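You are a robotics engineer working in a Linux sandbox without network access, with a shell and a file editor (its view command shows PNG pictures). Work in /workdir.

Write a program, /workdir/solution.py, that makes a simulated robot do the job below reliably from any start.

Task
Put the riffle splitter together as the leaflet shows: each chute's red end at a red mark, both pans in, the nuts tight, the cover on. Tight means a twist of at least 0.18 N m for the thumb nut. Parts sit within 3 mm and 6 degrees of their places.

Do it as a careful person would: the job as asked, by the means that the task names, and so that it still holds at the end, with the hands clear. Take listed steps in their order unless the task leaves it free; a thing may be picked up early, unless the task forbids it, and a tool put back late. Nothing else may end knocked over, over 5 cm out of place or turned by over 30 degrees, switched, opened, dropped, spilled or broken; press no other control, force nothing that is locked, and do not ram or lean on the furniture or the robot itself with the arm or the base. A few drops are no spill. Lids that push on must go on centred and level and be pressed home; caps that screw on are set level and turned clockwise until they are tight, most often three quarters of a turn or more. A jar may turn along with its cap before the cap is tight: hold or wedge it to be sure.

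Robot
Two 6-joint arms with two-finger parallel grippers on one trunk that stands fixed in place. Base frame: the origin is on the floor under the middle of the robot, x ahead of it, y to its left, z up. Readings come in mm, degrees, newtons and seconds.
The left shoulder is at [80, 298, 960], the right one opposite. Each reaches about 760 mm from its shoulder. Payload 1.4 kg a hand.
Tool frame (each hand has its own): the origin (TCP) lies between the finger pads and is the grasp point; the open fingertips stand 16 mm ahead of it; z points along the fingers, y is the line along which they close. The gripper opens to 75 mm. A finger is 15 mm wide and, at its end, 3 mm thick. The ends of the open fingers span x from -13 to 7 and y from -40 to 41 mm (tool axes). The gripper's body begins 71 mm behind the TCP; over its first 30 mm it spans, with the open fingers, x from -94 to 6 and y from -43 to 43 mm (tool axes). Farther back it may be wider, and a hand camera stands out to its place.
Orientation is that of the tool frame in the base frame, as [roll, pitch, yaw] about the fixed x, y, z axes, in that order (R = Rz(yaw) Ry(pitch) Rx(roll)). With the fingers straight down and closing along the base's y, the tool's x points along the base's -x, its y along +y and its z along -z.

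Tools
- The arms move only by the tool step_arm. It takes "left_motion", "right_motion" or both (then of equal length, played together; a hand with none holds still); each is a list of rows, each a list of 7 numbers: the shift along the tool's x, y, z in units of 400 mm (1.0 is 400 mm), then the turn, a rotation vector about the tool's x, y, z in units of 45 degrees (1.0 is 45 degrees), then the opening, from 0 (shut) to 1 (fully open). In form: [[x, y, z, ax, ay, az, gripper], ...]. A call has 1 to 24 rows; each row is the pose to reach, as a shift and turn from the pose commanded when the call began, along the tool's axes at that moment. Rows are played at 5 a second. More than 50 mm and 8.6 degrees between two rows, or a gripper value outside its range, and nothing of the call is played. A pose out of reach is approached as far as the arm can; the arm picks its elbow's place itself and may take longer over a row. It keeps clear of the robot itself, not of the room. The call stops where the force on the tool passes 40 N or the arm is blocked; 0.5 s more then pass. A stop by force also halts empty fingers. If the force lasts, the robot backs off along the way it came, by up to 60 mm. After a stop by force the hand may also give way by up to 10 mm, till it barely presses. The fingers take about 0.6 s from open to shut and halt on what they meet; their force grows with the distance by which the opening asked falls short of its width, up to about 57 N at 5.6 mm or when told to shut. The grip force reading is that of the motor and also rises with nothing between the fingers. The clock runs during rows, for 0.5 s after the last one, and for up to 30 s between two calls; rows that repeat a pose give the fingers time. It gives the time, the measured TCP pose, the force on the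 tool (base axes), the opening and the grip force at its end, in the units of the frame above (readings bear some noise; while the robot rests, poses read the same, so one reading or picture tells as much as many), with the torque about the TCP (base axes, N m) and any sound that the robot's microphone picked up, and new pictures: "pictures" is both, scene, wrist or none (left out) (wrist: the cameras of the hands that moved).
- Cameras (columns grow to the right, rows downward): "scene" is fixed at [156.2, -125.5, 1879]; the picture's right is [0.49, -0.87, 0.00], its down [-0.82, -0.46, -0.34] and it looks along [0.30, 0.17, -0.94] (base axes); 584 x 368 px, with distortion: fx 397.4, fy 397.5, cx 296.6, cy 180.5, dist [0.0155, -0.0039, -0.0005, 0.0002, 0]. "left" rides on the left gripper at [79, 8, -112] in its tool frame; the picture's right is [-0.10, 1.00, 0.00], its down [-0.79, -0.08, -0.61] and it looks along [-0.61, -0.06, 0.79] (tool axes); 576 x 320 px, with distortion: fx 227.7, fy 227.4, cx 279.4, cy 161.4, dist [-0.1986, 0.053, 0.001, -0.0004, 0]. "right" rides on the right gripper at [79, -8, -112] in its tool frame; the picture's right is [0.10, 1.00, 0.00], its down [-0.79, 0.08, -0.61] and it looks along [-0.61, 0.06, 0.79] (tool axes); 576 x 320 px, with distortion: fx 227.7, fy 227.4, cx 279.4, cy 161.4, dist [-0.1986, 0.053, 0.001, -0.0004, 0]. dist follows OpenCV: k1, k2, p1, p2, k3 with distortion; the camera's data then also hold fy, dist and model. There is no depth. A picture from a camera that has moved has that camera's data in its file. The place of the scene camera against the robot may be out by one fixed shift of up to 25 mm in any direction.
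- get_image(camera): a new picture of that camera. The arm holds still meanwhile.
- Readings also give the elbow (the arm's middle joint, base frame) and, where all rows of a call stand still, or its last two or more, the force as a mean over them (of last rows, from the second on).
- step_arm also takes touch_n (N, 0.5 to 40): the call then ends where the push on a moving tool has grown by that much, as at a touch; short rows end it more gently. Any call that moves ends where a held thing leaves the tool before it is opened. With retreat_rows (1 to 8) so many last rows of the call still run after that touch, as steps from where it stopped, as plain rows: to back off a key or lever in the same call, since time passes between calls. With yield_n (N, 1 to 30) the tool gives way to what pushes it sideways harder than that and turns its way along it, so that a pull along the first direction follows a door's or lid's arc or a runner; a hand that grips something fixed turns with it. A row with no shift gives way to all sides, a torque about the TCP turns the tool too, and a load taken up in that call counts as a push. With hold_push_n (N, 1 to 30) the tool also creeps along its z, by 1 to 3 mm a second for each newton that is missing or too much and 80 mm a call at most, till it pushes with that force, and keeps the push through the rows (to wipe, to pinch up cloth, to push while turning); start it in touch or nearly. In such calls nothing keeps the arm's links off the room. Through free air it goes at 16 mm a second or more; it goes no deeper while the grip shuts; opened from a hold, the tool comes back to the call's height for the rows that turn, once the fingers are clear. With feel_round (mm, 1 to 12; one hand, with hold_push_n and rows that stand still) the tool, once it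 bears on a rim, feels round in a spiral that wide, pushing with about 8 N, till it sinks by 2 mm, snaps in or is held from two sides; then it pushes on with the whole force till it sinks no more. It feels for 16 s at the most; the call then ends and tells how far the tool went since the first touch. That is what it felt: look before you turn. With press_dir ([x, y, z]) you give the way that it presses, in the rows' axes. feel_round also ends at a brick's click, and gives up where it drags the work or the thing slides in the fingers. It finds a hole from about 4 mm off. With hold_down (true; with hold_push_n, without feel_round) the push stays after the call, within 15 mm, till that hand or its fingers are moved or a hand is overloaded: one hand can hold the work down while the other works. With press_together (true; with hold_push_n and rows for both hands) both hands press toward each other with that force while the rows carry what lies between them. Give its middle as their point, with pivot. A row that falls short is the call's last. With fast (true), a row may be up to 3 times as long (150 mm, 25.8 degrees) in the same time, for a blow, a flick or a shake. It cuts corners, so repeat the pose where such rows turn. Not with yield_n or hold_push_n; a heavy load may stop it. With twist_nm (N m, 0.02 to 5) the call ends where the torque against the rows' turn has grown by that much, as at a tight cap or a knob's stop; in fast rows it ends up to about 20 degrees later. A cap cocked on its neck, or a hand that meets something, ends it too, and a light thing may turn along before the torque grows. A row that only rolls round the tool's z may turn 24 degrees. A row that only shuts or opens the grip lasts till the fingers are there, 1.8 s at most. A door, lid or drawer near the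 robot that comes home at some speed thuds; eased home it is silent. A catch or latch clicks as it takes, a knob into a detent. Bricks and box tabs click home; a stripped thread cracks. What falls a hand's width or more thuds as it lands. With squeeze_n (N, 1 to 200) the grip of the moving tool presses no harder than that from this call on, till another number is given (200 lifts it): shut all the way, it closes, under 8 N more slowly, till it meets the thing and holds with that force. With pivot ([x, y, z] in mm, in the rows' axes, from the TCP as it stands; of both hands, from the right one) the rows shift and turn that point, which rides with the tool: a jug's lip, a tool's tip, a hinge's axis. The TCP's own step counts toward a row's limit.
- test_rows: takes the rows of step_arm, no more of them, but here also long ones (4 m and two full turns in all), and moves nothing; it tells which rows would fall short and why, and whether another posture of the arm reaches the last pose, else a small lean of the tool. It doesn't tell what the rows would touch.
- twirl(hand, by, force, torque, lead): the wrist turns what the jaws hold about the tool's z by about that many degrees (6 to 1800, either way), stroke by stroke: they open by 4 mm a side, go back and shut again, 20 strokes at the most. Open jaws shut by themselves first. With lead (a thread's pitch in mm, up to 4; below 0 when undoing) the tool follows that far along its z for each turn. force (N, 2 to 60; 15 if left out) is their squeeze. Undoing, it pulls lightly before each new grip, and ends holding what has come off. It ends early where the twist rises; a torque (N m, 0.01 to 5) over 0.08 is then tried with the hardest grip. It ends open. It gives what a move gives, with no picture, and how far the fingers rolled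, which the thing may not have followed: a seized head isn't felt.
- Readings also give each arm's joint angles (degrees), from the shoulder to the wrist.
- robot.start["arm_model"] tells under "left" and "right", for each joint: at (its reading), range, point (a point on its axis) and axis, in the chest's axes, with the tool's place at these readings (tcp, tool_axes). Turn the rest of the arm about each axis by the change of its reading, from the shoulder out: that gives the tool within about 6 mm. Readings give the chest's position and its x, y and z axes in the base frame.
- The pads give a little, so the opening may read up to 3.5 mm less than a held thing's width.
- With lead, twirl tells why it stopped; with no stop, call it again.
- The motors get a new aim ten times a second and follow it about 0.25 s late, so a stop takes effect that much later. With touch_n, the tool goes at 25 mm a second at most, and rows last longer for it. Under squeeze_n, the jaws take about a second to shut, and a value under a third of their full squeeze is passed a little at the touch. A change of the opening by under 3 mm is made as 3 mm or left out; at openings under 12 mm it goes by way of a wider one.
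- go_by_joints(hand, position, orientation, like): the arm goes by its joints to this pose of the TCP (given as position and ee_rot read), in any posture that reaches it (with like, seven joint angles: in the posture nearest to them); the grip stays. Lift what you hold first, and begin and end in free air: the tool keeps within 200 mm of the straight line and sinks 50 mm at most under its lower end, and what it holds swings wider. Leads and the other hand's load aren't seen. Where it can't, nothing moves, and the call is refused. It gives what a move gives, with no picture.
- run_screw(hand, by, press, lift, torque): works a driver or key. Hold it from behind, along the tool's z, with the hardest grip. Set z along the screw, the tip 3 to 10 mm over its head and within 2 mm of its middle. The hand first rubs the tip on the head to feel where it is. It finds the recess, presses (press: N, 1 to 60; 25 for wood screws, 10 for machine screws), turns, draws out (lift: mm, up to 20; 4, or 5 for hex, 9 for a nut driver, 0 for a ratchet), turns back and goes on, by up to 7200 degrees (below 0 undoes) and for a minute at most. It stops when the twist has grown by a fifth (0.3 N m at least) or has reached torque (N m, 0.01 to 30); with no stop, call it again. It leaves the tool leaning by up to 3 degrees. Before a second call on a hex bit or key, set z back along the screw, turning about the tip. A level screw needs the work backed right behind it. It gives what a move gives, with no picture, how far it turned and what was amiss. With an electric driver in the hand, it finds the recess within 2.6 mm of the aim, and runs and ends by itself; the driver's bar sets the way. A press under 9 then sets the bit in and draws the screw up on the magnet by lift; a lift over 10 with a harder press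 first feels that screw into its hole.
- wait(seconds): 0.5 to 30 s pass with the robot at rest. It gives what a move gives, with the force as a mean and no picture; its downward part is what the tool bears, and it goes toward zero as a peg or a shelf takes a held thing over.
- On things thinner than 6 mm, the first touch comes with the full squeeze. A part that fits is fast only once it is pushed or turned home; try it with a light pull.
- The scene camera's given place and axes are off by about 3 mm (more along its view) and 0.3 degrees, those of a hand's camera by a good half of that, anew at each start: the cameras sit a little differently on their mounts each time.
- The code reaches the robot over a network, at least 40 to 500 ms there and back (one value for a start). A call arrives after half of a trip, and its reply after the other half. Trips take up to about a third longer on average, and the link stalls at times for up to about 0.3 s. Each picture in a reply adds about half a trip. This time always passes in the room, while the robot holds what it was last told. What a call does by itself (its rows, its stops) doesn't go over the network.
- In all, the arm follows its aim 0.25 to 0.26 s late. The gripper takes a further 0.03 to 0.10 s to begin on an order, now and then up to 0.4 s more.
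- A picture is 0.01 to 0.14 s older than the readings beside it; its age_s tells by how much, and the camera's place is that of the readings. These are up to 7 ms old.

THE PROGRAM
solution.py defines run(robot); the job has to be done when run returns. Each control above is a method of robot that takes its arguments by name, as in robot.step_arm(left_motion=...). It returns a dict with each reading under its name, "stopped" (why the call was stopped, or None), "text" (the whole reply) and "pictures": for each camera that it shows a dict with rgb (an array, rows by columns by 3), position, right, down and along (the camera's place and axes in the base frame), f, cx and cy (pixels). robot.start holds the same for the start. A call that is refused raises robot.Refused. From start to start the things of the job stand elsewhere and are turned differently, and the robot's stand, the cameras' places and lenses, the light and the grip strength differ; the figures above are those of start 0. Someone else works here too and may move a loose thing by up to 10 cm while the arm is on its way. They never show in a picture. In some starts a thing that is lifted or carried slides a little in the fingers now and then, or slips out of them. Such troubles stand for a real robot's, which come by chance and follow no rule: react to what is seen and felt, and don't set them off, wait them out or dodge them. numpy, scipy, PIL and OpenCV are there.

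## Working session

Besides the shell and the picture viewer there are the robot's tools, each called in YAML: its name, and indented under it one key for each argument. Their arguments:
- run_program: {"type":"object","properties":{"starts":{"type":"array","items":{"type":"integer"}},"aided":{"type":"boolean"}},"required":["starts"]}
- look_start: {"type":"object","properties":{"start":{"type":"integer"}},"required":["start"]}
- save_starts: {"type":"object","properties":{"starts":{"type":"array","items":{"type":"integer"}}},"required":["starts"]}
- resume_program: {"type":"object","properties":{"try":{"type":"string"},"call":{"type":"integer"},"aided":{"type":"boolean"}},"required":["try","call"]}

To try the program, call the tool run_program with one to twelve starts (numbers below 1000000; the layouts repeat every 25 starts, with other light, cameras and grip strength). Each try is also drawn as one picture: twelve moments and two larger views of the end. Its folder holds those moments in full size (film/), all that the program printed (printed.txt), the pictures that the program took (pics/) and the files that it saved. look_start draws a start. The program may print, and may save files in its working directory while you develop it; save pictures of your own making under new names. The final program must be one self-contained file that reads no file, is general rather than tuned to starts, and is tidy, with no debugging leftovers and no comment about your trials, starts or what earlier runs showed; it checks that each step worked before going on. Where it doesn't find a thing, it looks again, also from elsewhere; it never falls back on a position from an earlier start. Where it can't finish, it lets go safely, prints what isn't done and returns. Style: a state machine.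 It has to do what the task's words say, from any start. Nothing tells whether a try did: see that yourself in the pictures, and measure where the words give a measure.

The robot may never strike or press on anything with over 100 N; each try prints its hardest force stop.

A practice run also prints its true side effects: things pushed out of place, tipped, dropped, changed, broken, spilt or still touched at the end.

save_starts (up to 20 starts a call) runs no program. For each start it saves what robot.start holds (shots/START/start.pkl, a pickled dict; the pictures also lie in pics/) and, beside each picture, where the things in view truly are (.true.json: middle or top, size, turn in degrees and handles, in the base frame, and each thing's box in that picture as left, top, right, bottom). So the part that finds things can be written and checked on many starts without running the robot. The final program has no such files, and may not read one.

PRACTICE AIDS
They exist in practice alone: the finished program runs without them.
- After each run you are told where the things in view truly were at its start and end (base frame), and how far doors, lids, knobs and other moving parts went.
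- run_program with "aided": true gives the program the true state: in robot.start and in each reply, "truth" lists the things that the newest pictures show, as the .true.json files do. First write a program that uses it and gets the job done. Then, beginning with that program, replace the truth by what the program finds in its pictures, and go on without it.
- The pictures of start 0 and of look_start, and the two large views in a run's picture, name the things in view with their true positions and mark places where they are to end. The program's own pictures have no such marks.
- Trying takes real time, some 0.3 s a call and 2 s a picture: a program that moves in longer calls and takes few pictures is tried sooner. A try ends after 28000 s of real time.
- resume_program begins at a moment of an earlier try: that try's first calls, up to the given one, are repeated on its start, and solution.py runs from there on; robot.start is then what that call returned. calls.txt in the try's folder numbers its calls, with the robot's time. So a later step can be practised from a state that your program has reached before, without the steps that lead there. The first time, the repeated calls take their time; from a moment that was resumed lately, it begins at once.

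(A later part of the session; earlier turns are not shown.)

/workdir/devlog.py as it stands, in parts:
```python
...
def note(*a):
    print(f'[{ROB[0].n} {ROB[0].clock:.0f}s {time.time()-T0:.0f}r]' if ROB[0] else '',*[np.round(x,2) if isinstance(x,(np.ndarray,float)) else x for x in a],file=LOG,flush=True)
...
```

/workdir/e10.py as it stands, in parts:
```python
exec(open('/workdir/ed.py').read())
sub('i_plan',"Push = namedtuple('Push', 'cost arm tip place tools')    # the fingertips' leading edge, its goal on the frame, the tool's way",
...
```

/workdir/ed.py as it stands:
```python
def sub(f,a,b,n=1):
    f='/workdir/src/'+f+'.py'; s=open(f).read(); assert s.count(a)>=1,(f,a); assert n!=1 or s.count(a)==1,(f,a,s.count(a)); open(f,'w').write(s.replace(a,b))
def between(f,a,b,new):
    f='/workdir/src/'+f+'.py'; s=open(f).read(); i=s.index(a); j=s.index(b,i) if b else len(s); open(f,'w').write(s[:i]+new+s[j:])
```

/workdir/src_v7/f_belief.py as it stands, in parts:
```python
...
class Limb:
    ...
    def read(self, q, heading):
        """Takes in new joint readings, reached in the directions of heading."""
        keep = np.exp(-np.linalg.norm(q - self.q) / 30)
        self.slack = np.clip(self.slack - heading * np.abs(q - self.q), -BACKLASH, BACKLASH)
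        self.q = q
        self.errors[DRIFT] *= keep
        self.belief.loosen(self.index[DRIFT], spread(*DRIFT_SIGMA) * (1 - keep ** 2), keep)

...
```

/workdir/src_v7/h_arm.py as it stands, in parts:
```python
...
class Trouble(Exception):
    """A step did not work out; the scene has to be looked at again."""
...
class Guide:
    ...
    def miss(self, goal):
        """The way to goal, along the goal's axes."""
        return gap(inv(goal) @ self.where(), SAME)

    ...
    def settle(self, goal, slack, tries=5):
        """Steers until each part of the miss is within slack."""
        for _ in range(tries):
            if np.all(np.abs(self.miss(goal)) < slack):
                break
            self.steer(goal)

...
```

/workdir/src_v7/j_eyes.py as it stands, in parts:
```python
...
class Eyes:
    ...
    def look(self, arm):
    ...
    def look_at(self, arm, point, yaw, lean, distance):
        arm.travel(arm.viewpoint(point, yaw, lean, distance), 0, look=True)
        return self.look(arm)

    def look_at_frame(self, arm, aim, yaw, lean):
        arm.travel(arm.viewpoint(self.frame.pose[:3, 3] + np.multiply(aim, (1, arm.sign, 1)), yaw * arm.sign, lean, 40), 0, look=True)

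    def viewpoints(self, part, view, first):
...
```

View /workdir/tmp/a.png

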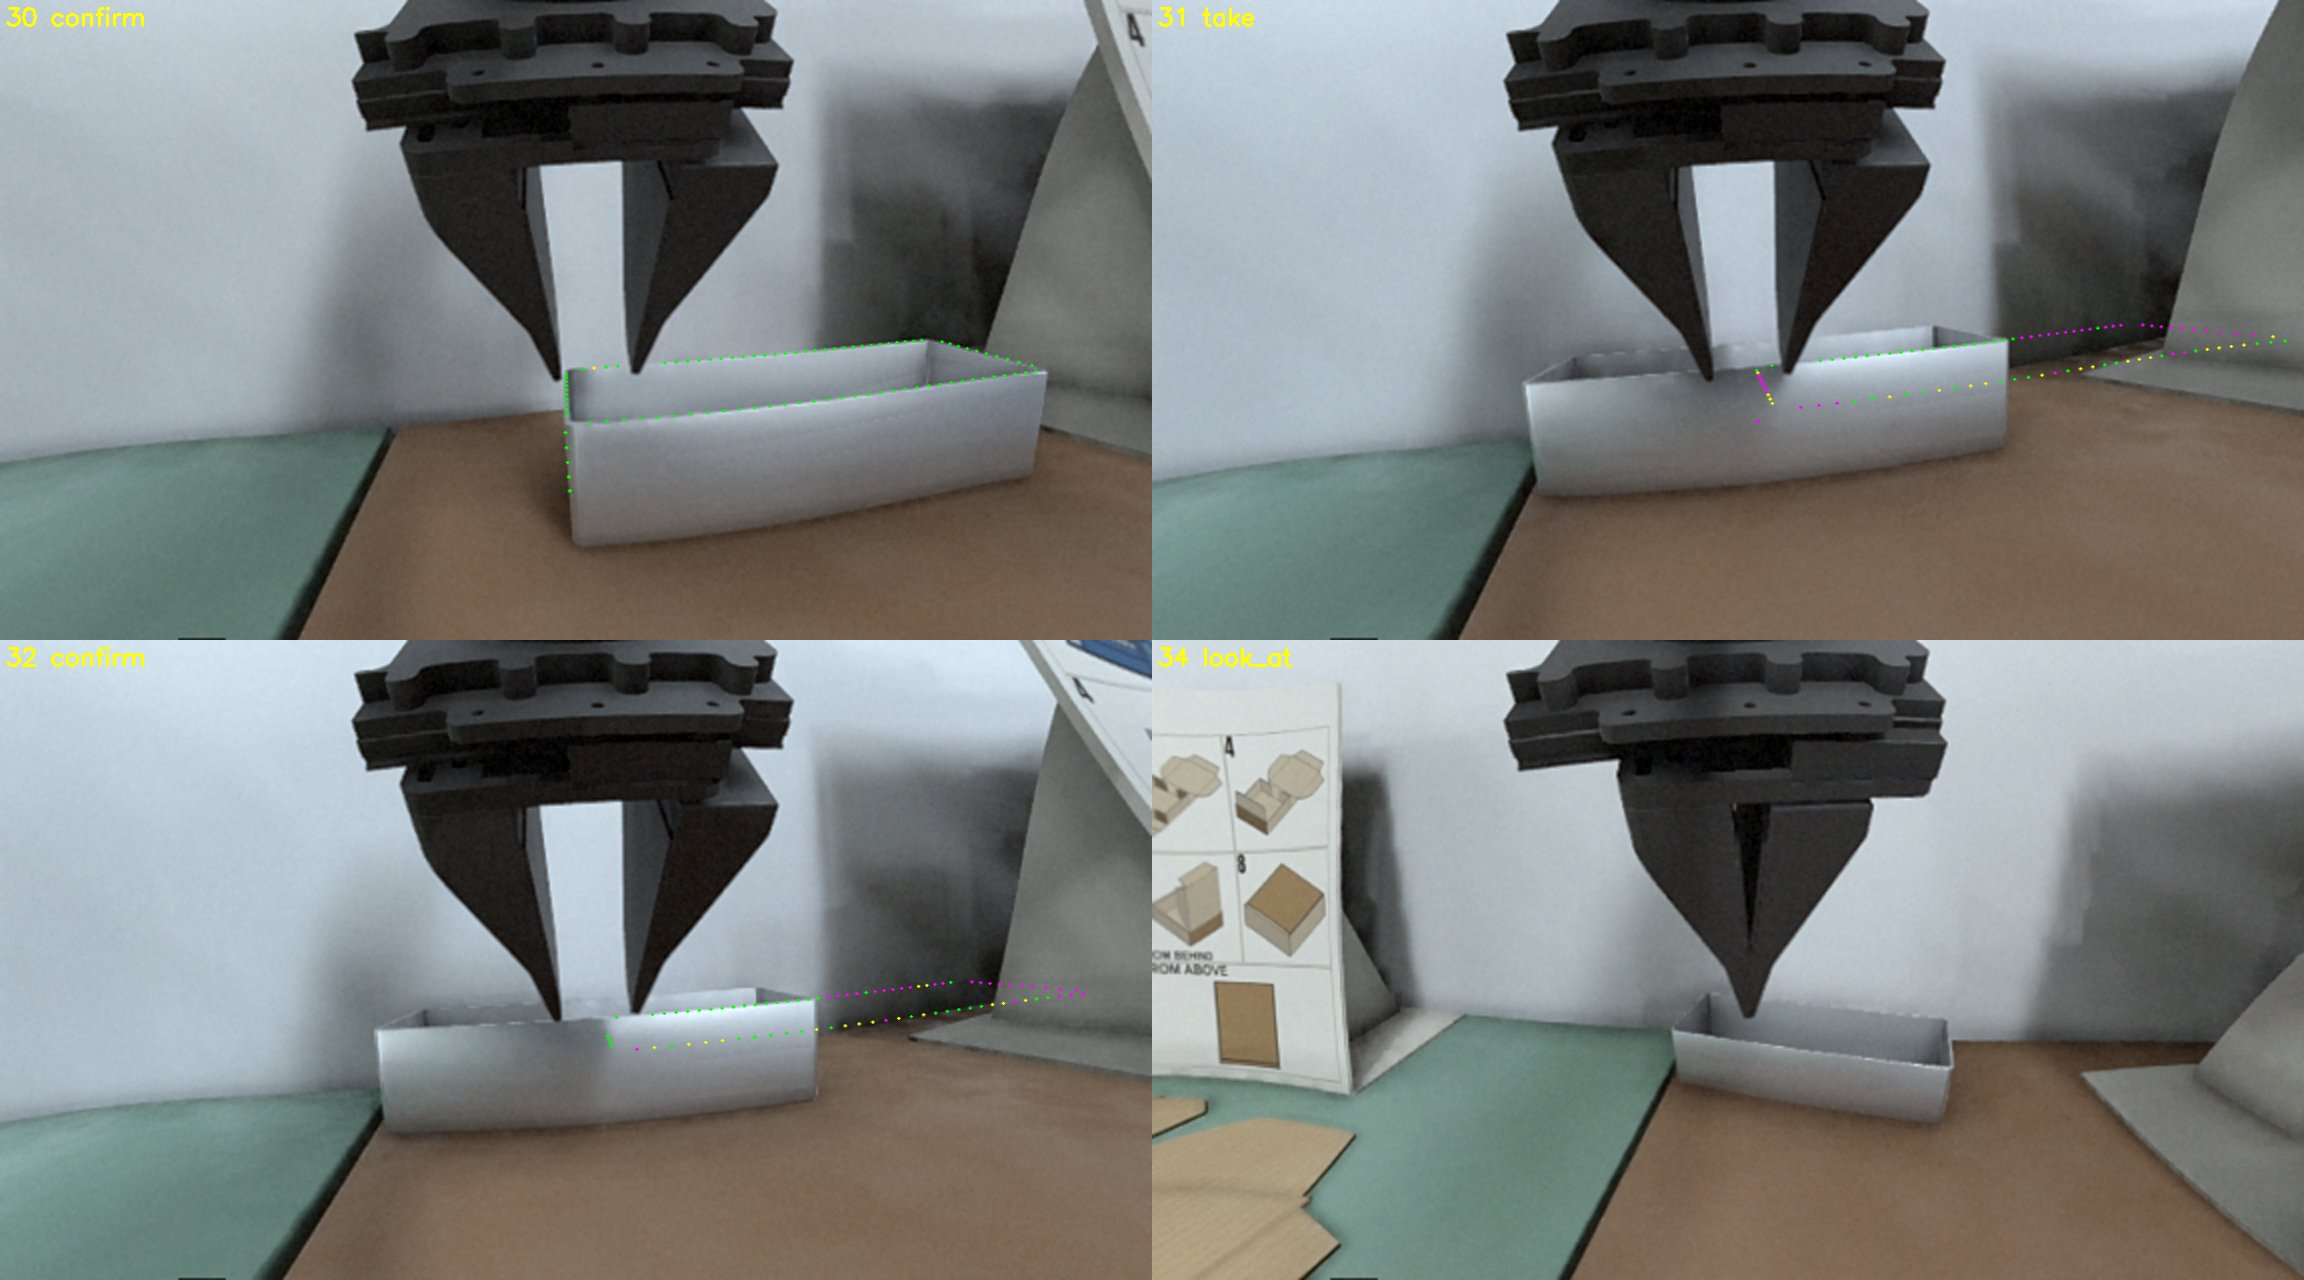

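```bash
cd /workdir && cat > t75.py <<'EOF'
import re,glob,numpy as np,collections
D=collections.defaultdict(list)
for f in sorted(glob.glob('runs/02[467]_start*/log.txt')):
    kind=None; L=open(f).read().split('\n')
    for i,l in enumerate(L):
        m=re.search(r'MOVE (\w+)',l)
        if m: kind=m.group(1)
        m=re.search(r'  take \[(.*?)\] width ([\d.]+) (\d+) ([\d.]+)',l)
        if m:
            h=next((re.search(r'held \[(.*?)\] (\d+) ([\d.]+)',x) for x in L[i+1:i+8] if 'held [' in x),None)
            held=np.array(h.group(1).split(),float) if h else np.full(6,np.nan)
            D[kind].append((int(m.group(3)),float(m.group(4)),np.linalg.norm(np.array(m.group(1).split(),float)[:3]),np.linalg.norm(held[:3]),float(m.group(2)),f[5:17],l[:6]))
for k,v in D.items():
    a=np.array([x[:4] for x in v]); print(k,len(v),'shown',np.percentile(a[:,0],[0,5,50]).round(),'match',np.percentile(a[:,1],[0,2,10,50]).round(2),'miss',np.percentile(a[:,2],[50,95,100]).round(1),'held',np.nanpercentile(a[:,3],[50,95,100]).round(1))
    for x in sorted(v,key=lambda x:x[1])[:3]+sorted(v,key=lambda x:-np.nan_to_num(x[3]))[:2]: print('    ',x[:2],round(x[2],1),round(x[3],1),x[4:])
EOF
python t75.py; grep -n "DOUBTFUL =" src/*.py
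```

```text
pan 78 shown [69. 72. 93.] match [0.34 0.58 0.8  0.94] miss [ 1.8  3.7 17. ] held [ 1.9  4.5 16.7]
     (98, 0.34) 3.8 16.7 (2.4, '026_start522', '[23 78')
     (94, 0.45) 17.0 13.5 (2.3, '026_start514', '[35 12')
     (72, 0.69) 1.2 1.0 (2.6, '027_start619', '[47 15')
     (98, 0.34) 3.8 16.7 (2.4, '026_start522', '[23 78')
     (94, 0.45) 17.0 13.5 (2.3, '026_start514', '[35 12')
chute 411 shown [ 0. 33. 67.] match [0.   0.32 0.47 0.63] miss [1.8 2.9 4.8] held [1.6 4.1 8.4]
     (0, 0.0) 2.4 0.7 (13.2, '026_start523', '[227 6')
     (0, 0.0) 2.7 2.2 (13.4, '026_start523', '[245 7')
     (25, 0.08) 1.6 1.8 (12.9, '026_start507', '[182 5')
     (71, 0.61) 4.8 8.4 (13.2, '026_start508', '[276 7')
     (30, 0.27) 3.1 7.7 (13.2, '024_start318', '[122 4')
hopper 34 shown [179. 183. 229.] match [0.5  0.52 0.54 0.64] miss [1.9 2.7 3. ] held [1.7 2.6 3.1]
     (236, 0.5) 2.6 2.0 (1.7, '027_start614', '[293 9')
     (232, 0.53) 2.4 1.3 (1.8, '024_start309', '[284 8')
     (234, 0.54) 2.6 1.2 (1.7, '024_start311', '[327 1')
     (231, 0.65) 2.6 3.1 (1.8, '024_start316', '[257 7')
     (228, 0.67) 3.0 2.6 (1.7, '024_start312', '[275 8')
nut 82 shown [21. 29. 32.] match [0.31 0.37 0.44 0.69] miss [1.7 2.9 3.7] held [ 1.5  6.9 14.7]
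     (36, 0.31) 2.7 3.1 (24.2, '026_start508', '[325 8')
     (36, 0.36) 3.6 14.7 (24.6, '026_start505', '[366 1')
     (32, 0.38) 0.5 1.3 (24.6, '027_start604', '[462 1')
     (36, 0.36) 3.6 14.7 (24.6, '026_start505', '[366 1')
     (29, 0.93) 0.3 7.4 (24.7, '026_start507', '[360 1')
cover 32 shown [105. 107. 116.] match [0.91 0.92 0.95 0.98] miss [1.8 3.1 3.4] held [2.  3.3 3.6]
     (117, 0.91) 2.4 3.2 (24.2, '026_start505', '[542 1')
     (108, 0.92) 1.9 2.1 (24.8, '024_start316', '[465 1')
     (107, 0.95) 3.0 2.6 (24.5, '024_start311', '[608 2')
     (145, 0.98) 3.4 3.6 (24.7, '024_start309', '[538 1')
     (109, 0.98) 3.1 3.4 (24.6, '026_start501', '[525 1')
src/f_find.py:12:DOUBTFUL = dict(chute=0.3, nut=0.3, pan=0.72, hopper=0.4, cover=0.55)          # shares of a part's edge points that match
```

```bash
cd /workdir && cat > t76.py <<'EOF'
import re,glob
tot=0; picks={}
for f in sorted(glob.glob('runs/0[12]*_start*/log.txt')):
    L=open(f).read().split('\n'); n=0; kind=None; state=None
    drop='DROP' in '\n'.join(L)
    if drop or not any('== TAKE' in l for l in L): continue
    tot+=1
    for i,l in enumerate(L):
        m=re.search(r'MOVE (\w+)',l)
        if m: kind=m.group(1)
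        m=re.search(r'== (\w+)',l)
        if m: state=m.group(1)
        if '  take [' in l: n+=1; last=l[:6]; picks[kind]=picks.get(kind,0)+1
        if ('left the tool' in l and 'STOPPED' in l or 'has slipped' in l) and state!='TIGHTEN':
            lost=next((x for x in L[i:i+6] if 'LOST' in x),''); fo=next((x for x in L[i:i+60] if 'found '+str(kind) in x),'')
            print(f[5:17],'pick',n,kind,state,last,re.sub(r'\s+',' ',l[:6]+l[l.find('row'):][:7]),re.sub(r'\s+',' ',lost[lost.find('LOST'):]),re.sub(r'\s+',' ',fo[fo.find('found'):]))
print(tot,picks)
EOF
python t76.py; sed -n 1,213p src/f_find.py
```

```text
018_start0/l pick 34 nut TAKE [684 1 [685 1row 5 (  found nut [574. 282. 0.] 0 0
021_start101 pick 9 chute FIT [207 6 [209 6row 8 ( LOST chute [402.79 -97.61 107.95] found chute [588. 127. -0.] -180 0
021_start107 pick 15 nut RECOVER [301 9 [450 1row 1 (  found nut [ 652. -330. -0.] 0 0
021_start108 pick 9 chute TAKE [292 7 [293 7row 6 ( LOST chute [402.76 197.52 35.07] found chute [401. 195. -0.] -178 0
021_start110 pick 16 chute TAKE [351 9 [352 9row 6 ( LOST chute [600.19 120.85 45.5 ] found chute [594. 122. 0.] -145 0
022_start104 pick 7 chute SET_DOWN [93 33 [95 34row 16  LOST chute [516.1 396.54 85.85] found chute [431. 470. 0.] -76 0
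023_start202 pick 4 chute TAKE [58 19 [59 19row 7 ( LOST chute [343.53 104.42 35.06] found chute [347. 120. 0.] -105 0
024_start313 pick 3 chute TAKE [56 18 [57 19row 7 ( LOST chute [402.77 182.91 34.5 ] found chute [395. 182. 7.] 50 90
024_start313 pick 11 chute TAKE [220 7 [221 7row 7 ( LOST chute [458.09 401.28 36.5 ] found chute [511. 352. -0.] -41 0
024_start313 pick 12 chute TAKE [231 7 [232 7row 6 ( LOST chute [477.51 221.77 36.31] found chute [479. 223. 0.] 173 0
024_start320 pick 3 chute TAKE [57 19 [58 19row 7 ( LOST chute [449.14 354.79 35.11] found chute [454. 356. 0.] 177 0
024_start321 pick 7 chute SET_DOWN [127 4 [129 4row 7 ( LOST chute [448.85 209.94 92.72] found chute [461. 217. 0.] -152 0
026_start506 pick 5 chute TAKE [104 3 [105 3row 7 ( LOST chute [479.85 307.58 37.85] found chute [488. 308. 0.] -167 0
027_start614 pick 14 chute TAKE [261 8 [262 8row 7 ( LOST chute [385.07 122.36 36.78] found chute [383. 122. 0.] -96 0
027_start617 pick 11 chute TAKE [201 6 [202 6row 7 ( LOST chute [466.27 232.55 37.62] found chute [430. 209. 26.] -149 90
027_start622 pick 14 hopper TAKE [235 6 [236 6row 6 ( LOST hopper [ 429.86 -363.03 41.77] found hopper [ 420. -360. 0.] 177 0
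027_start624 pick 1 pan TAKE [22 10 [23 10row 8 ( LOST pan [662.49 394.01 54.46] found pan [654. 394. -0.] 7 0
027_start624 pick 12 chute SET_DOWN [219 6 [223 6row 9 ( LOST chute [539.27 301.34 19.74] found chute [549. 326. 0.] -103 0
72 {'pan': 151, 'chute': 653, 'hopper': 52, 'nut': 138, 'cover': 48, None: 46}


# ---------------------------------------------------------------- finding things
# Pictures are laid onto a grid on the bench top. A part shows there by the outline of its top.

CELL, CORNER, CELLS = 2.0, np.array([100.0, -850.0]), (425, 850)
GROUND = np.c_[np.indices(CELLS).reshape(2, -1).T * CELL + CORNER, np.zeros(np.prod(CELLS))]
ON_BENCH, TUMBLED = spread(2.5, 2.5, .1, .1, .1, 3), spread(3, 3, 1.5, 2.5, 2.5, 4)
GREY_SHARE = dict(chute=0.33, nut=0.68, pan=0.88, hopper=0.85, cover=0.92)     # of a part's pixels, at the least
RED_SHARE = 0.42
OPEN = 1.5                                                                     # the least openness of a chute's open top
DOUBTFUL = dict(chute=0.3, nut=0.3, pan=0.72, hopper=0.4, cover=0.55)          # shares of a part's edge points that match

# A way to rest: the part's pose under the middle of its top, that top's outline and height, the materials
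# that may show at the point anchor of the top, and the turns to try. Points in a plane are complex numbers.
Rest = namedtuple('Rest', 'pose outline height materials anchor yaws')


def oblong(x, y):
    """Points on a rectangle, and the doubled angles of their normals."""
    t, u = (np.linspace(-0.85, 0.85, int(np.clip(size / 4, 2, 8))) for size in (x, y))
    return np.r_[t * x + 1j * y, t * x - 1j * y, 1j * u * y + x, 1j * u * y - x], np.repeat([-1, 1], [2 * len(t), 2 * len(u)])


def circle(radius):
    ring = np.exp(2j * np.pi * np.arange(16) / 16)
    return radius * ring, ring ** 2


def lying(kind, turned, step=5):
    """The rest of a box-like part that has been turned over."""
    corners = apply(turned, [SHAPES[kind].low, SHAPES[kind].high])
    x, y, z = np.abs(corners[1] - corners[0]) / 2
    return Rest(shift(*(z * EZ - corners.mean(0))) @ turned, oblong(x, y), 2 * z, (STEEL, BLACK), 0, np.arange(0, 360, step))


HALF_TURN = np.arange(-90, 90, 2.5)
UPRIGHT = dict(chute=Rest(SAME, oblong(25.5, 6.5), 50, (RED,), 22, np.arange(0, 360, 5)),
               pan=Rest(SAME, oblong(29, 86.4), 42, (STEEL, BLACK), 0, HALF_TURN),
               hopper=Rest(SAME, oblong(45, 93), 46, (STEEL, BLACK), 45, np.arange(0, 360, 2.5)),
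               cover=Rest(SAME, oblong(47, 95), 9.5, (STEEL, BLACK), 0, HALF_TURN),
               nut=Rest(SAME, circle(13), 14, (BLACK,), 0, [0]))
TOPPLED = dict(chute=[lying('chute', turned) for turned in (rx(90), ry(90), ry(-90))],
               pan=[lying('pan', turned, 2.5) for turned in (ry(90), rx(180))], hopper=[], cover=[], nut=[])


class Overview:
    """A picture as seen from straight above: the material in each cell, and the direction of its edges."""

    def __init__(self, view, camera):
        self.eye = camera[:3, 3]
        seen = apply(inv(camera), GROUND)
        far = np.linalg.norm(seen, axis=1)
        pixels = view.project(seen).clip(-9, 1e4).reshape(*CELLS, 2)
        steep = (seen[:, 2] > 0.5 * far) & (self.eye[2] > 0.42 * far)
        self.materials = view.material_at(pixels) * (steep.reshape(CELLS) & view.open_at(pixels))
        colours = np.log(view.sample(cv2.GaussianBlur(view.rgb, (0, 0), 0.6), pixels) + 8)
        slope = sum(way * cv2.Sobel(colours, -1, *order, scale=1 / 8) for way, order in ((1, (0, 1)), (1j, (1, 0))))
        field = np.mean(slope * slope, axis=2) * (self.materials != NOTHING)
        field /= np.abs(field) + 0.03 ** 2
        self.field = cv2.GaussianBlur(field.real, (0, 0), 0.7) + 1j * cv2.GaussianBlur(field.imag, (0, 0), 0.7)

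    def outlines(self, rest, cells, level):
        """Poses of a part that has its anchor in one of these cells, best outline first, each with its score."""
        scale = self.eye[2] / (self.eye[2] - rest.height - level)
        points, normals = rest.outline
        scores = []
        for spin in np.exp(1j * np.radians(rest.yaws)):
            offsets = (points - rest.anchor) * spin * scale / CELL
            offsets = (offsets.real.round() * CELLS[1] + offsets.imag.round()).astype(int)
            found = self.field.take(cells[:, None] + offsets, mode='clip') * np.conj(normals * spin ** 2).astype(np.complex64)
            scores.append((found.real - 0.5 * np.abs(found.imag)).clip(-0.1).mean(1))
        scores, places = np.array(scores), self.eye[:2] + (GROUND[cells, :2] - self.eye[:2]) / scale
        while scores.size and scores.max() > (0.3 if len(rest.yaws) > 1 else 0.42):
            i, j = np.unravel_index(scores.argmax(), scores.shape)
            yield scores[i, j], flat(*places[j], level, rest.yaws[i]) @ shift(-rest.anchor) @ rest.pose
            scores[np.ix_(np.abs(wrap(np.array(rest.yaws) - rest.yaws[i])) < 12, np.linalg.norm(places - places[j], axis=1) < 12)] = 0


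def largest_patch(mask, closing):
    """Centre, half sizes and turn of the rectangle round the largest patch of cells; the turn is within 45 degrees."""
    mask = cv2.morphologyEx(mask.astype(np.uint8), cv2.MORPH_OPEN, np.ones((3, 3)))
    count, labels, stats, _ = cv2.connectedComponentsWithStats(cv2.morphologyEx(mask, cv2.MORPH_CLOSE, np.ones((closing, closing))))
    if count < 2:
        return None
    points = GROUND[labels.ravel() == 1 + stats[1:, cv2.CC_STAT_AREA].argmax(), :2]
    centre, size, angle = cv2.minAreaRect(points.astype(np.float32))
    yaw = wrap(angle, 90)
    return flat(*centre, 0, yaw), np.array(size if abs(wrap(angle - yaw, 180)) < 45 else size[::-1]) / 2


class Bench:
    """The bench top as far as it has been seen; walls are taken to stand behind it and at its right end."""

    def __init__(self):
        self.seen, self.bare = np.zeros(CELLS), np.zeros(CELLS)
        self.pose, self.half = SAME, np.zeros(2)

    def add(self, overview):
        self.seen += overview.materials != NOTHING
        self.bare += overview.materials == BENCH
        self.pose, self.half = largest_patch(self.bare > 0.4 * self.seen, 9) or (self.pose, self.half)

    def inside(self, points):
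        """How far each point lies from the nearest edge."""
        return (self.half - np.abs(apply(inv(self.pose), points)[..., :2])).min(-1)

    def walls(self):
        s, (x, y) = Shape(5000), self.half
        s.box((x, x + 200), (-y - 200, y + 900), (0, 900), NOTHING, False)
        s.box((-x - 900, x), (-y - 200, -y), (0, 900), NOTHING, False)
        return s, self.pose

    def leaflet(self, frame):
        """The leaflet, whose foot hides the bench behind the frame."""
        xs, ys = np.linspace(5, 100, 14), np.linspace(-200, 200, 28)
        outside, inside = (np.vstack([corners_of(-k * np.array([3, 9]), ys, (0,)),
                                      corners_of(xs, np.outer((1, -1), 211 + k * np.array([3, 9])).ravel(), (0,))]) for k in (1, -1))
        points, signs = np.vstack([outside, inside]), np.repeat([1, -1], len(inside))
        places = apply(frame, corners_of(np.arange(100, 260, 2), np.arange(-150, 150, 4), (0,)))
        best = []
        for yaw in yaw_of(self.pose) + np.arange(-9, 9.1, 1.5):
            cells = (((places[:, None] + apply(rz(yaw), points))[..., :2] - CORNER) / CELL).round().astype(int)
            scores = (self.bare > 0).take(cells @ (CELLS[1], 1), mode='clip') @ signs
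            best.append((scores.max(), *places[scores.argmax()], yaw))
        return SHAPES['leaflet'], flat(*max(best)[1:])


def backing(part, view, camera):
    """For each colour of a part that is in view, its support as a multiple of what is convincing."""
    return {colour: share / (RED_SHARE if colour == RED else GREY_SHARE[part.kind])
            for colour, share in part.support(view, camera).items()}


def plausible(part, view, camera):
    shares = backing(part, view, camera)
    return min(shares.values(), default=0) > 0.6 and (RED in shares or part.shape is not SHAPES['chute'])


def tell_corner(chute, view, camera, votes):
    """Turns a toppled chute so that its red corner is where red has shown, or else where the cameras have not seen.

    There is a vote for each quarter turn from its present pose; the new votes are returned.
    """
    poses = [chute.pose @ shift(z=25) @ ry(90 * quarter) @ shift(z=-25) for quarter in range(4)]
    around = corners_of(np.arange(13, 32, 2), (-6, 0, 6), np.arange(38, 57, 2))
    for quarter, chute.pose in enumerate(poses):
        if RED in chute.support(view, camera):
            red = view.material_at(view.project(apply(inv(camera) @ chute.pose, around))[None]) == RED
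            votes[quarter] += 1 if red.mean() > 0.04 else -0.5
    chute.put(None, poses[votes.argmax()], 0)
    chute.unsettle(TUMBLED / 4)
    return np.roll(votes, -votes.argmax())


def openness(belief, view, camera, pose):
    """How clearly a chute at pose shows an open top, by its thin rims or by an uneven look; None if that top is not in view."""
    points, normals, kinds = Part(belief, 'chute', pose, None).edges(view, camera)
    rims, local = kinds == RIDGE, inv(camera) @ pose
    if rims.sum() < 12:
        return None
    tries = (view.project(apply(local, points[rims] + y * EY)) for y in (-2, -1, 0, 1, 2))
    shown = max(np.mean(view.find_edges(pixels, normals[rims], kinds[rims], np.ones(len(pixels)), True)[1] > 0.08) for pixels in tries)
    inside = view.project(apply(local, corners_of(np.linspace(-21, 15, 19), np.linspace(-4, 4, 5), (50,))))
    dark, bright = np.percentile(view.sample(view.light, inside[view.open_at(inside)][None]).mean(-1) + 5, (6, 94))
    return shown / 0.8 + np.log(bright / dark) / 1.2


def guesses(belief, bench, camera, overview, rest, level):
    """Scored poses for a part that rests in this way on something level, where nothing known accounts for the picture."""
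    lattice = np.zeros(CELLS, bool)
    step = len(rest.materials)
    lattice[::step, ::step] = True
    fitting = np.isin(overview.materials, rest.materials)
    hidden = (overview.materials == NOTHING) & (cv2.dilate(fitting.astype(np.uint8), np.ones((31, 31))) > 0)
    cells = np.flatnonzero(lattice & (fitting | hidden & (np.abs(rest.outline[0]).max() > 60)))
    scale = 1 - (rest.height + level) / overview.eye[2]
    cells = cells[bench.inside(overview.eye + (GROUND[cells] - overview.eye) * scale) > -10]
    if tilt_of(rest.pose) > 45:                         # the grey floor beyond the bench's edge might pass for a toppled part
        cells = cells[bench.inside(GROUND[cells]) > 0]
    expected = belief.cast(camera, unit(apply(inv(camera), GROUND[cells])), belief.parts)[1]
    return overview.outlines(rest, cells[~np.isin(expected, rest.materials)], level)


def prove(belief, view, limb, kind, pose, cov, least):
    """Adds and returns a part near pose, if its edges match at least that well and its colours do not speak against it."""
    saved = belief.save()
    part = belief.add(kind, pose, cov)
    belief.observe(view, limb, [part])
    shares = backing(part, view, limb.camera()[0])
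    note('try', kind, pose[:3, 3].round(), part.shown, round(part.match, 2), round(least, 2), np.array(list(shares.values())), round(tilt_of(pose)))  # DEV
    if kind == 'chute' and RED not in shares:           # a toppled chute may turn its red away, and then has to show all the better
        borne_out = part.shape is SHAPES['toppled'] and part.match > (0.8 if part.lies_flat() else 0.5) and shares.get(STEEL, 0) > 2.2
    else:
        borne_out = min(shares.values(), default=2) > 1
    if borne_out and part.match > least and part.shown >= (20 if tilt_of(pose) > 45 else 10):
        return part
    belief.restore(saved)


def detect(belief, bench, view, limb, overview, kind, rests, level=0.0):
    """Adds the parts of a kind that the picture shows and that are not yet known; returns them."""
    camera, added = limb.camera()[0], []
    options = [(*guess, rest) for rest in rests
               for guess in islice(guesses(belief, bench, camera, overview, rest, level), 6 * COUNTS[kind] + 4)]
    for score, pose, rest in sorted(options, key=lambda option: -option[0]):
        others = belief.walls[1:] + [(part.shape, part.where()) for part in belief.parts]
        if sum(part.kind == kind for part in belief.parts) == COUNTS[kind]:
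            break
        if clearance([(SHAPES[kind], shift(z=1) @ pose)], others, 0) > -3 and plausible(Part(belief, kind, pose, None), view, camera):
            doubt = about(inv(rest.pose), ON_BENCH if rest is UPRIGHT[kind] else TUMBLED)
            added.append(prove(belief, view, limb, kind, pose, doubt, max(0.4, 0.9 - score, DOUBTFUL[kind])))
    return list(filter(None, added))
```

```bash
cd /workdir && cat > e11.py <<'EOF'
exec(open('/workdir/ed.py').read())
sub('k_hands','''        self.look(arm)
        guide.settle(grip.pose, (2.5''','''        self.look(arm)
        note('  descent', guide.miss(grip.pose).round(1))  # DEV
        if np.linalg.norm(guide.miss(grip.pose)[:3]) > 10:
            raise Trouble('the fingers do not get down to the %s' % part.kind)
        guide.settle(grip.pose, (2.5''')
EOF
python e11.py; cat sol_drop2.py; cat devlog.py | sed -n 1,68p; cat multi.py
```

```text
exec(open('/workdir/dev.py').read()); exec(open('/workdir/devlog.py').read())
PLAN=['nut','hopper','nut','cover','chute','pan','nut','chute','nut']
rng=np.random.default_rng(which_start()); LAST={}; SEEN={}
old_snap=snap
def snap(B,view,limb,found,tag=''):
    old_snap(B,view,limb,found,tag)
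    t=ROB[0].truth; t=t['things'] if isinstance(t,dict) else t
    SEEN['t']=t or []
def report(self):
    if not LAST: return
    kind,xy=LAST['kind'],LAST['xy']
    tr=sorted(((x['centre'],x['yaw'],x['tilt']) for x in SEEN['t'] if KIND.get(x['name'])==kind),key=lambda x:np.hypot(*(np.array(x[0][:2])-xy)))[:1]
    mine=sorted(self.parts(kind),key=lambda p:np.hypot(*(p.where()[:2,3]-xy)))[:1]
    note('RESULT',kind,'h',LAST['h'],'from',xy.round(),'true',tr,'mine',[(apply(p.where(),p.shape.middle).round(),round(tilt_of(p.where())),round(p.match,2)) for p in mine],'missing',self.missing())
    LAST.clear()
def do_choose(self):
    self.move=None
    for arm in self.arms:
        if arm.load(): self.move=self.planner().put_away(arm.load()); return State.SET_DOWN
    if self.tumbled(): return State.EXAMINE
    report(self)
    for p in self.parts('chute'):
        if p.shape is SHAPES['toppled'] and not p.holder and self.failures['up',p]<5:
            self.failures['up',p]+=1; self.move=self.planner().toward_upright(p); note('UPRIGHT',self.move and (round(self.move.cost,1),round(tilt_of(self.move.goal))))
            if self.move: return State.TAKE
    for k in self.missing(): COUNTS[k]=len(self.parts(k))
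    while PLAN:
        kind=PLAN.pop(0); P=self.planner(); opts=[]
        for part in self.parts(kind):
            for cost,arm,i in P.takes(part)[:12]:
                g=GRIPS[kind][i]; opts.append((cost+P.take_cost(arm,part,g)+rng.uniform(0,1.5)+(0 if g.fitting else 2),part,arm,g))
        opts=[o for o in opts if o[0]<np.inf]
        if not opts: note('NOGRIP',kind); continue
        _,part,arm,g=min(opts,key=lambda o:o[0])
        self.take(part,arm,g); h=int(rng.choice([36,36,60,90,105]))
        if h>36: arm.rise(h-36)
        LAST.update(kind=kind,xy=part.where()[:2,3],h=round(part.where()[2,3]))
        arm.fingers(arm.width+12); self.lose(part,arm); arm.rise(HOVER)
        return State.SEARCH
    raise Capped
Job.do_choose=do_choose
def run(robot):
    robot=ROB[0]=Logged(robot); J=Job(robot); robot.cap=230
    try: J.run()
    except Capped: note('CAPPED'); print('capped at',robot.n)
    except Exception:
        import traceback; note('CRASH',traceback.format_exc()); print('CRASH')
# dev-only: a robot wrapper that logs, and overlays of every observation
class Capped(BaseException): pass
class Logged:
    def __init__(self, robot):
        self.r=robot; self.start=robot.start; self.Refused=robot.Refused; self.n=0; self.t=0; self.clock=robot.start['clock']; self.last=robot.start; self.cap=1100; self.hook=None; self.truth=None
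        self.tape=open('tape.pkl','wb'); pickle.dump(dict(robot.start),self.tape)
    def __getattr__(self, name):
        f=getattr(self.r,name)
        def call(**k):
            if self.n>=self.cap: raise Capped
            if self.hook: k=self.hook(name,k) or k
            t=time.time(); rep=f(**k); self.truth=rep.get('truth') or self.truth; self.t+=time.time()-t; self.n+=1; self.clock=rep.get('clock',self.clock); self.last=rep
            pickle.dump({a:(b if a!='pictures' or not b else {c:{**p,'rgb':None} for c,p in b.items()}) for a,b in rep.items()},self.tape); self.tape.flush()
            if rep.get('stopped'): note('STOPPED',rep['stopped'][:90])
            for key in rep:
                if key not in self.start and key not in ('stopped','text','pictures','truth') and 'mean' not in key and 'allow a turn' not in key and key!='taken' and not key.lstrip().startswith('stop'): note('KEY',key,str(rep[key])[:90])
            return rep
        return call
LOG=open(os.environ.get('DEVLOG','log.txt'),'w'); ROB=[None]; SHOT=[0]; T0=time.time(); OBS=os.environ.get('DEVOBS','obs')
def note(*a):
    print(f'[{ROB[0].n} {ROB[0].clock:.0f}s {time.time()-T0:.0f}r]' if ROB[0] else '',*[np.round(x,2) if isinstance(x,(np.ndarray,float)) else x for x in a],file=LOG,flush=True)
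def snap(B,view,limb,found,tag=''):
    os.makedirs(OBS,exist_ok=True); SHOT[0]+=1
    im=draw(B,view,limb,found)[::-1,::-1,::-1].copy(); cv2.putText(im,f'{SHOT[0]} {tag}',(5,25),0,.8,(0,255,255),2)
    cv2.imwrite(f'{OBS}/{SHOT[0]:03d}.jpg',im,[1,85])
    note('pic',SHOT[0],tag,' '.join(f'{p.kind[:2]}:{p.shown}/{p.match:.2f}' for p,*_ in found))
def which_start():
    return int(os.getcwd().split('start')[-1].split('_')[0])
def dump_state(E,name='state.pkl'):
    pickle.dump(dict(parts=[(p.kind,p.where()) for p in E.belief.parts],bench=(E.bench.pose,E.bench.half),errors=[a.errors for a in E.arms],height=E.belief.height,leaflet=E.belief.walls[1][1],label=E.label_votes,seen=E.bench.seen.astype(np.uint8),bare=E.bench.bare.astype(np.uint8)),open(name,'wb'))
def dump_job(J,state):
    """State at the start of each state, so that a try can be resumed there."""
    if state.name not in ('CHOOSE','TAKE','FIT','TIGHTEN','SEARCH','PUSH','RECOVER','INSPECT','SET_DOWN'): return
    os.makedirs('states',exist_ok=True)
    shared={id(s):('shape',k) for k,s in SHAPES.items()}; shared[id(J.robot)]=('robot',)
    class P(pickle.Pickler):
        def persistent_id(self,o): return shared.get(id(o))
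        def reducer_override(self,o):
            if isinstance(o,type) and o.__name__ in OWN: return str,('@'+o.__name__,)
            if type(o).__name__ in OWN and not isinstance(o,type):
                if isinstance(o,tuple): return list,(['@'+type(o).__name__,*o],)
                return dict,(),None,None,iter([('@',type(o).__name__),*[(k,v) for k,v in vars(o).items() if k not in('picture','reply')]])
            return NotImplemented
    try:
        tight=J.tight; J.tight=[J.belief.parts.index(n) for n in tight if n in J.belief.parts]; fails=J.failures; J.failures=Counter(); ex=J.examined; J.examined=[]
        with open(f'states/{ROB[0].n:04d}_{state.name}.pkl','wb') as f: P(f).dump(J)
    except Exception as e: note('dump failed',repr(e))
    J.tight=tight; J.failures=fails; J.examined=ex
OWN={'Job','Belief','Arm','Part','Bench','Shape','Seat','Move','Grip'}
def load_job(path,robot):
    class U(pickle.Unpickler):
        def persistent_load(self,p): return SHAPES[p[1]] if p[0]=='shape' else robot
    seen={}
    def fix(o):
        if id(o) in seen: return seen[id(o)][0]
        if isinstance(o,dict) and '@' in o:
            n=object.__new__(globals()[o['@']]); seen[id(o)]=n,o
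            for k,v in o.items():
                if k!='@': setattr(n,k,fix(v))
            return n
        if isinstance(o,list) and o and isinstance(o[0],str) and o[0][0]=='@': n=globals()[o[0][1:]](*map(fix,o[1:]))
        elif type(o) in (list,tuple): n=type(o)(map(fix,o))
        else: return o
        seen[id(o)]=n,o; return n
    J=fix(U(open(path,'rb')).load()); J.tight={J.belief.parts[i] for i in J.tight}
    for a in J.arms: a.picture=None
    J.examined=set(); J.__dict__.setdefault('losses',Counter())
    return J
import sys,cv2,glob,numpy as np
# multi.py "018_start6:12,13 018_start12:14" cols scale [crop]
o=[]
for spec in sys.argv[1].split():
    r,idx=spec.split(':')
    for i in eval('['+idx+']'):
        im=cv2.imread(f'/workdir/runs/{r}/obs/{i:03d}.jpg')
        if len(sys.argv)>4: x0,x1,y0,y1=eval(sys.argv[4]); im=im[y0:y1,x0:x1].copy(); cv2.putText(im,f'{i}',(5,25),0,.8,(0,255,255),2)
        sc=float(sys.argv[3]); o.append(cv2.resize(im,None,fx=sc,fy=sc,interpolation=cv2.INTER_AREA if sc<1 else cv2.INTER_CUBIC))
cols=int(sys.argv[2])
while len(o)%cols: o.append(np.zeros_like(o[0]))
cv2.imwrite('/workdir/tmp/a.png',np.vstack([np.hstack(o[i:i+cols]) for i in range(0,len(o),cols)]))
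```

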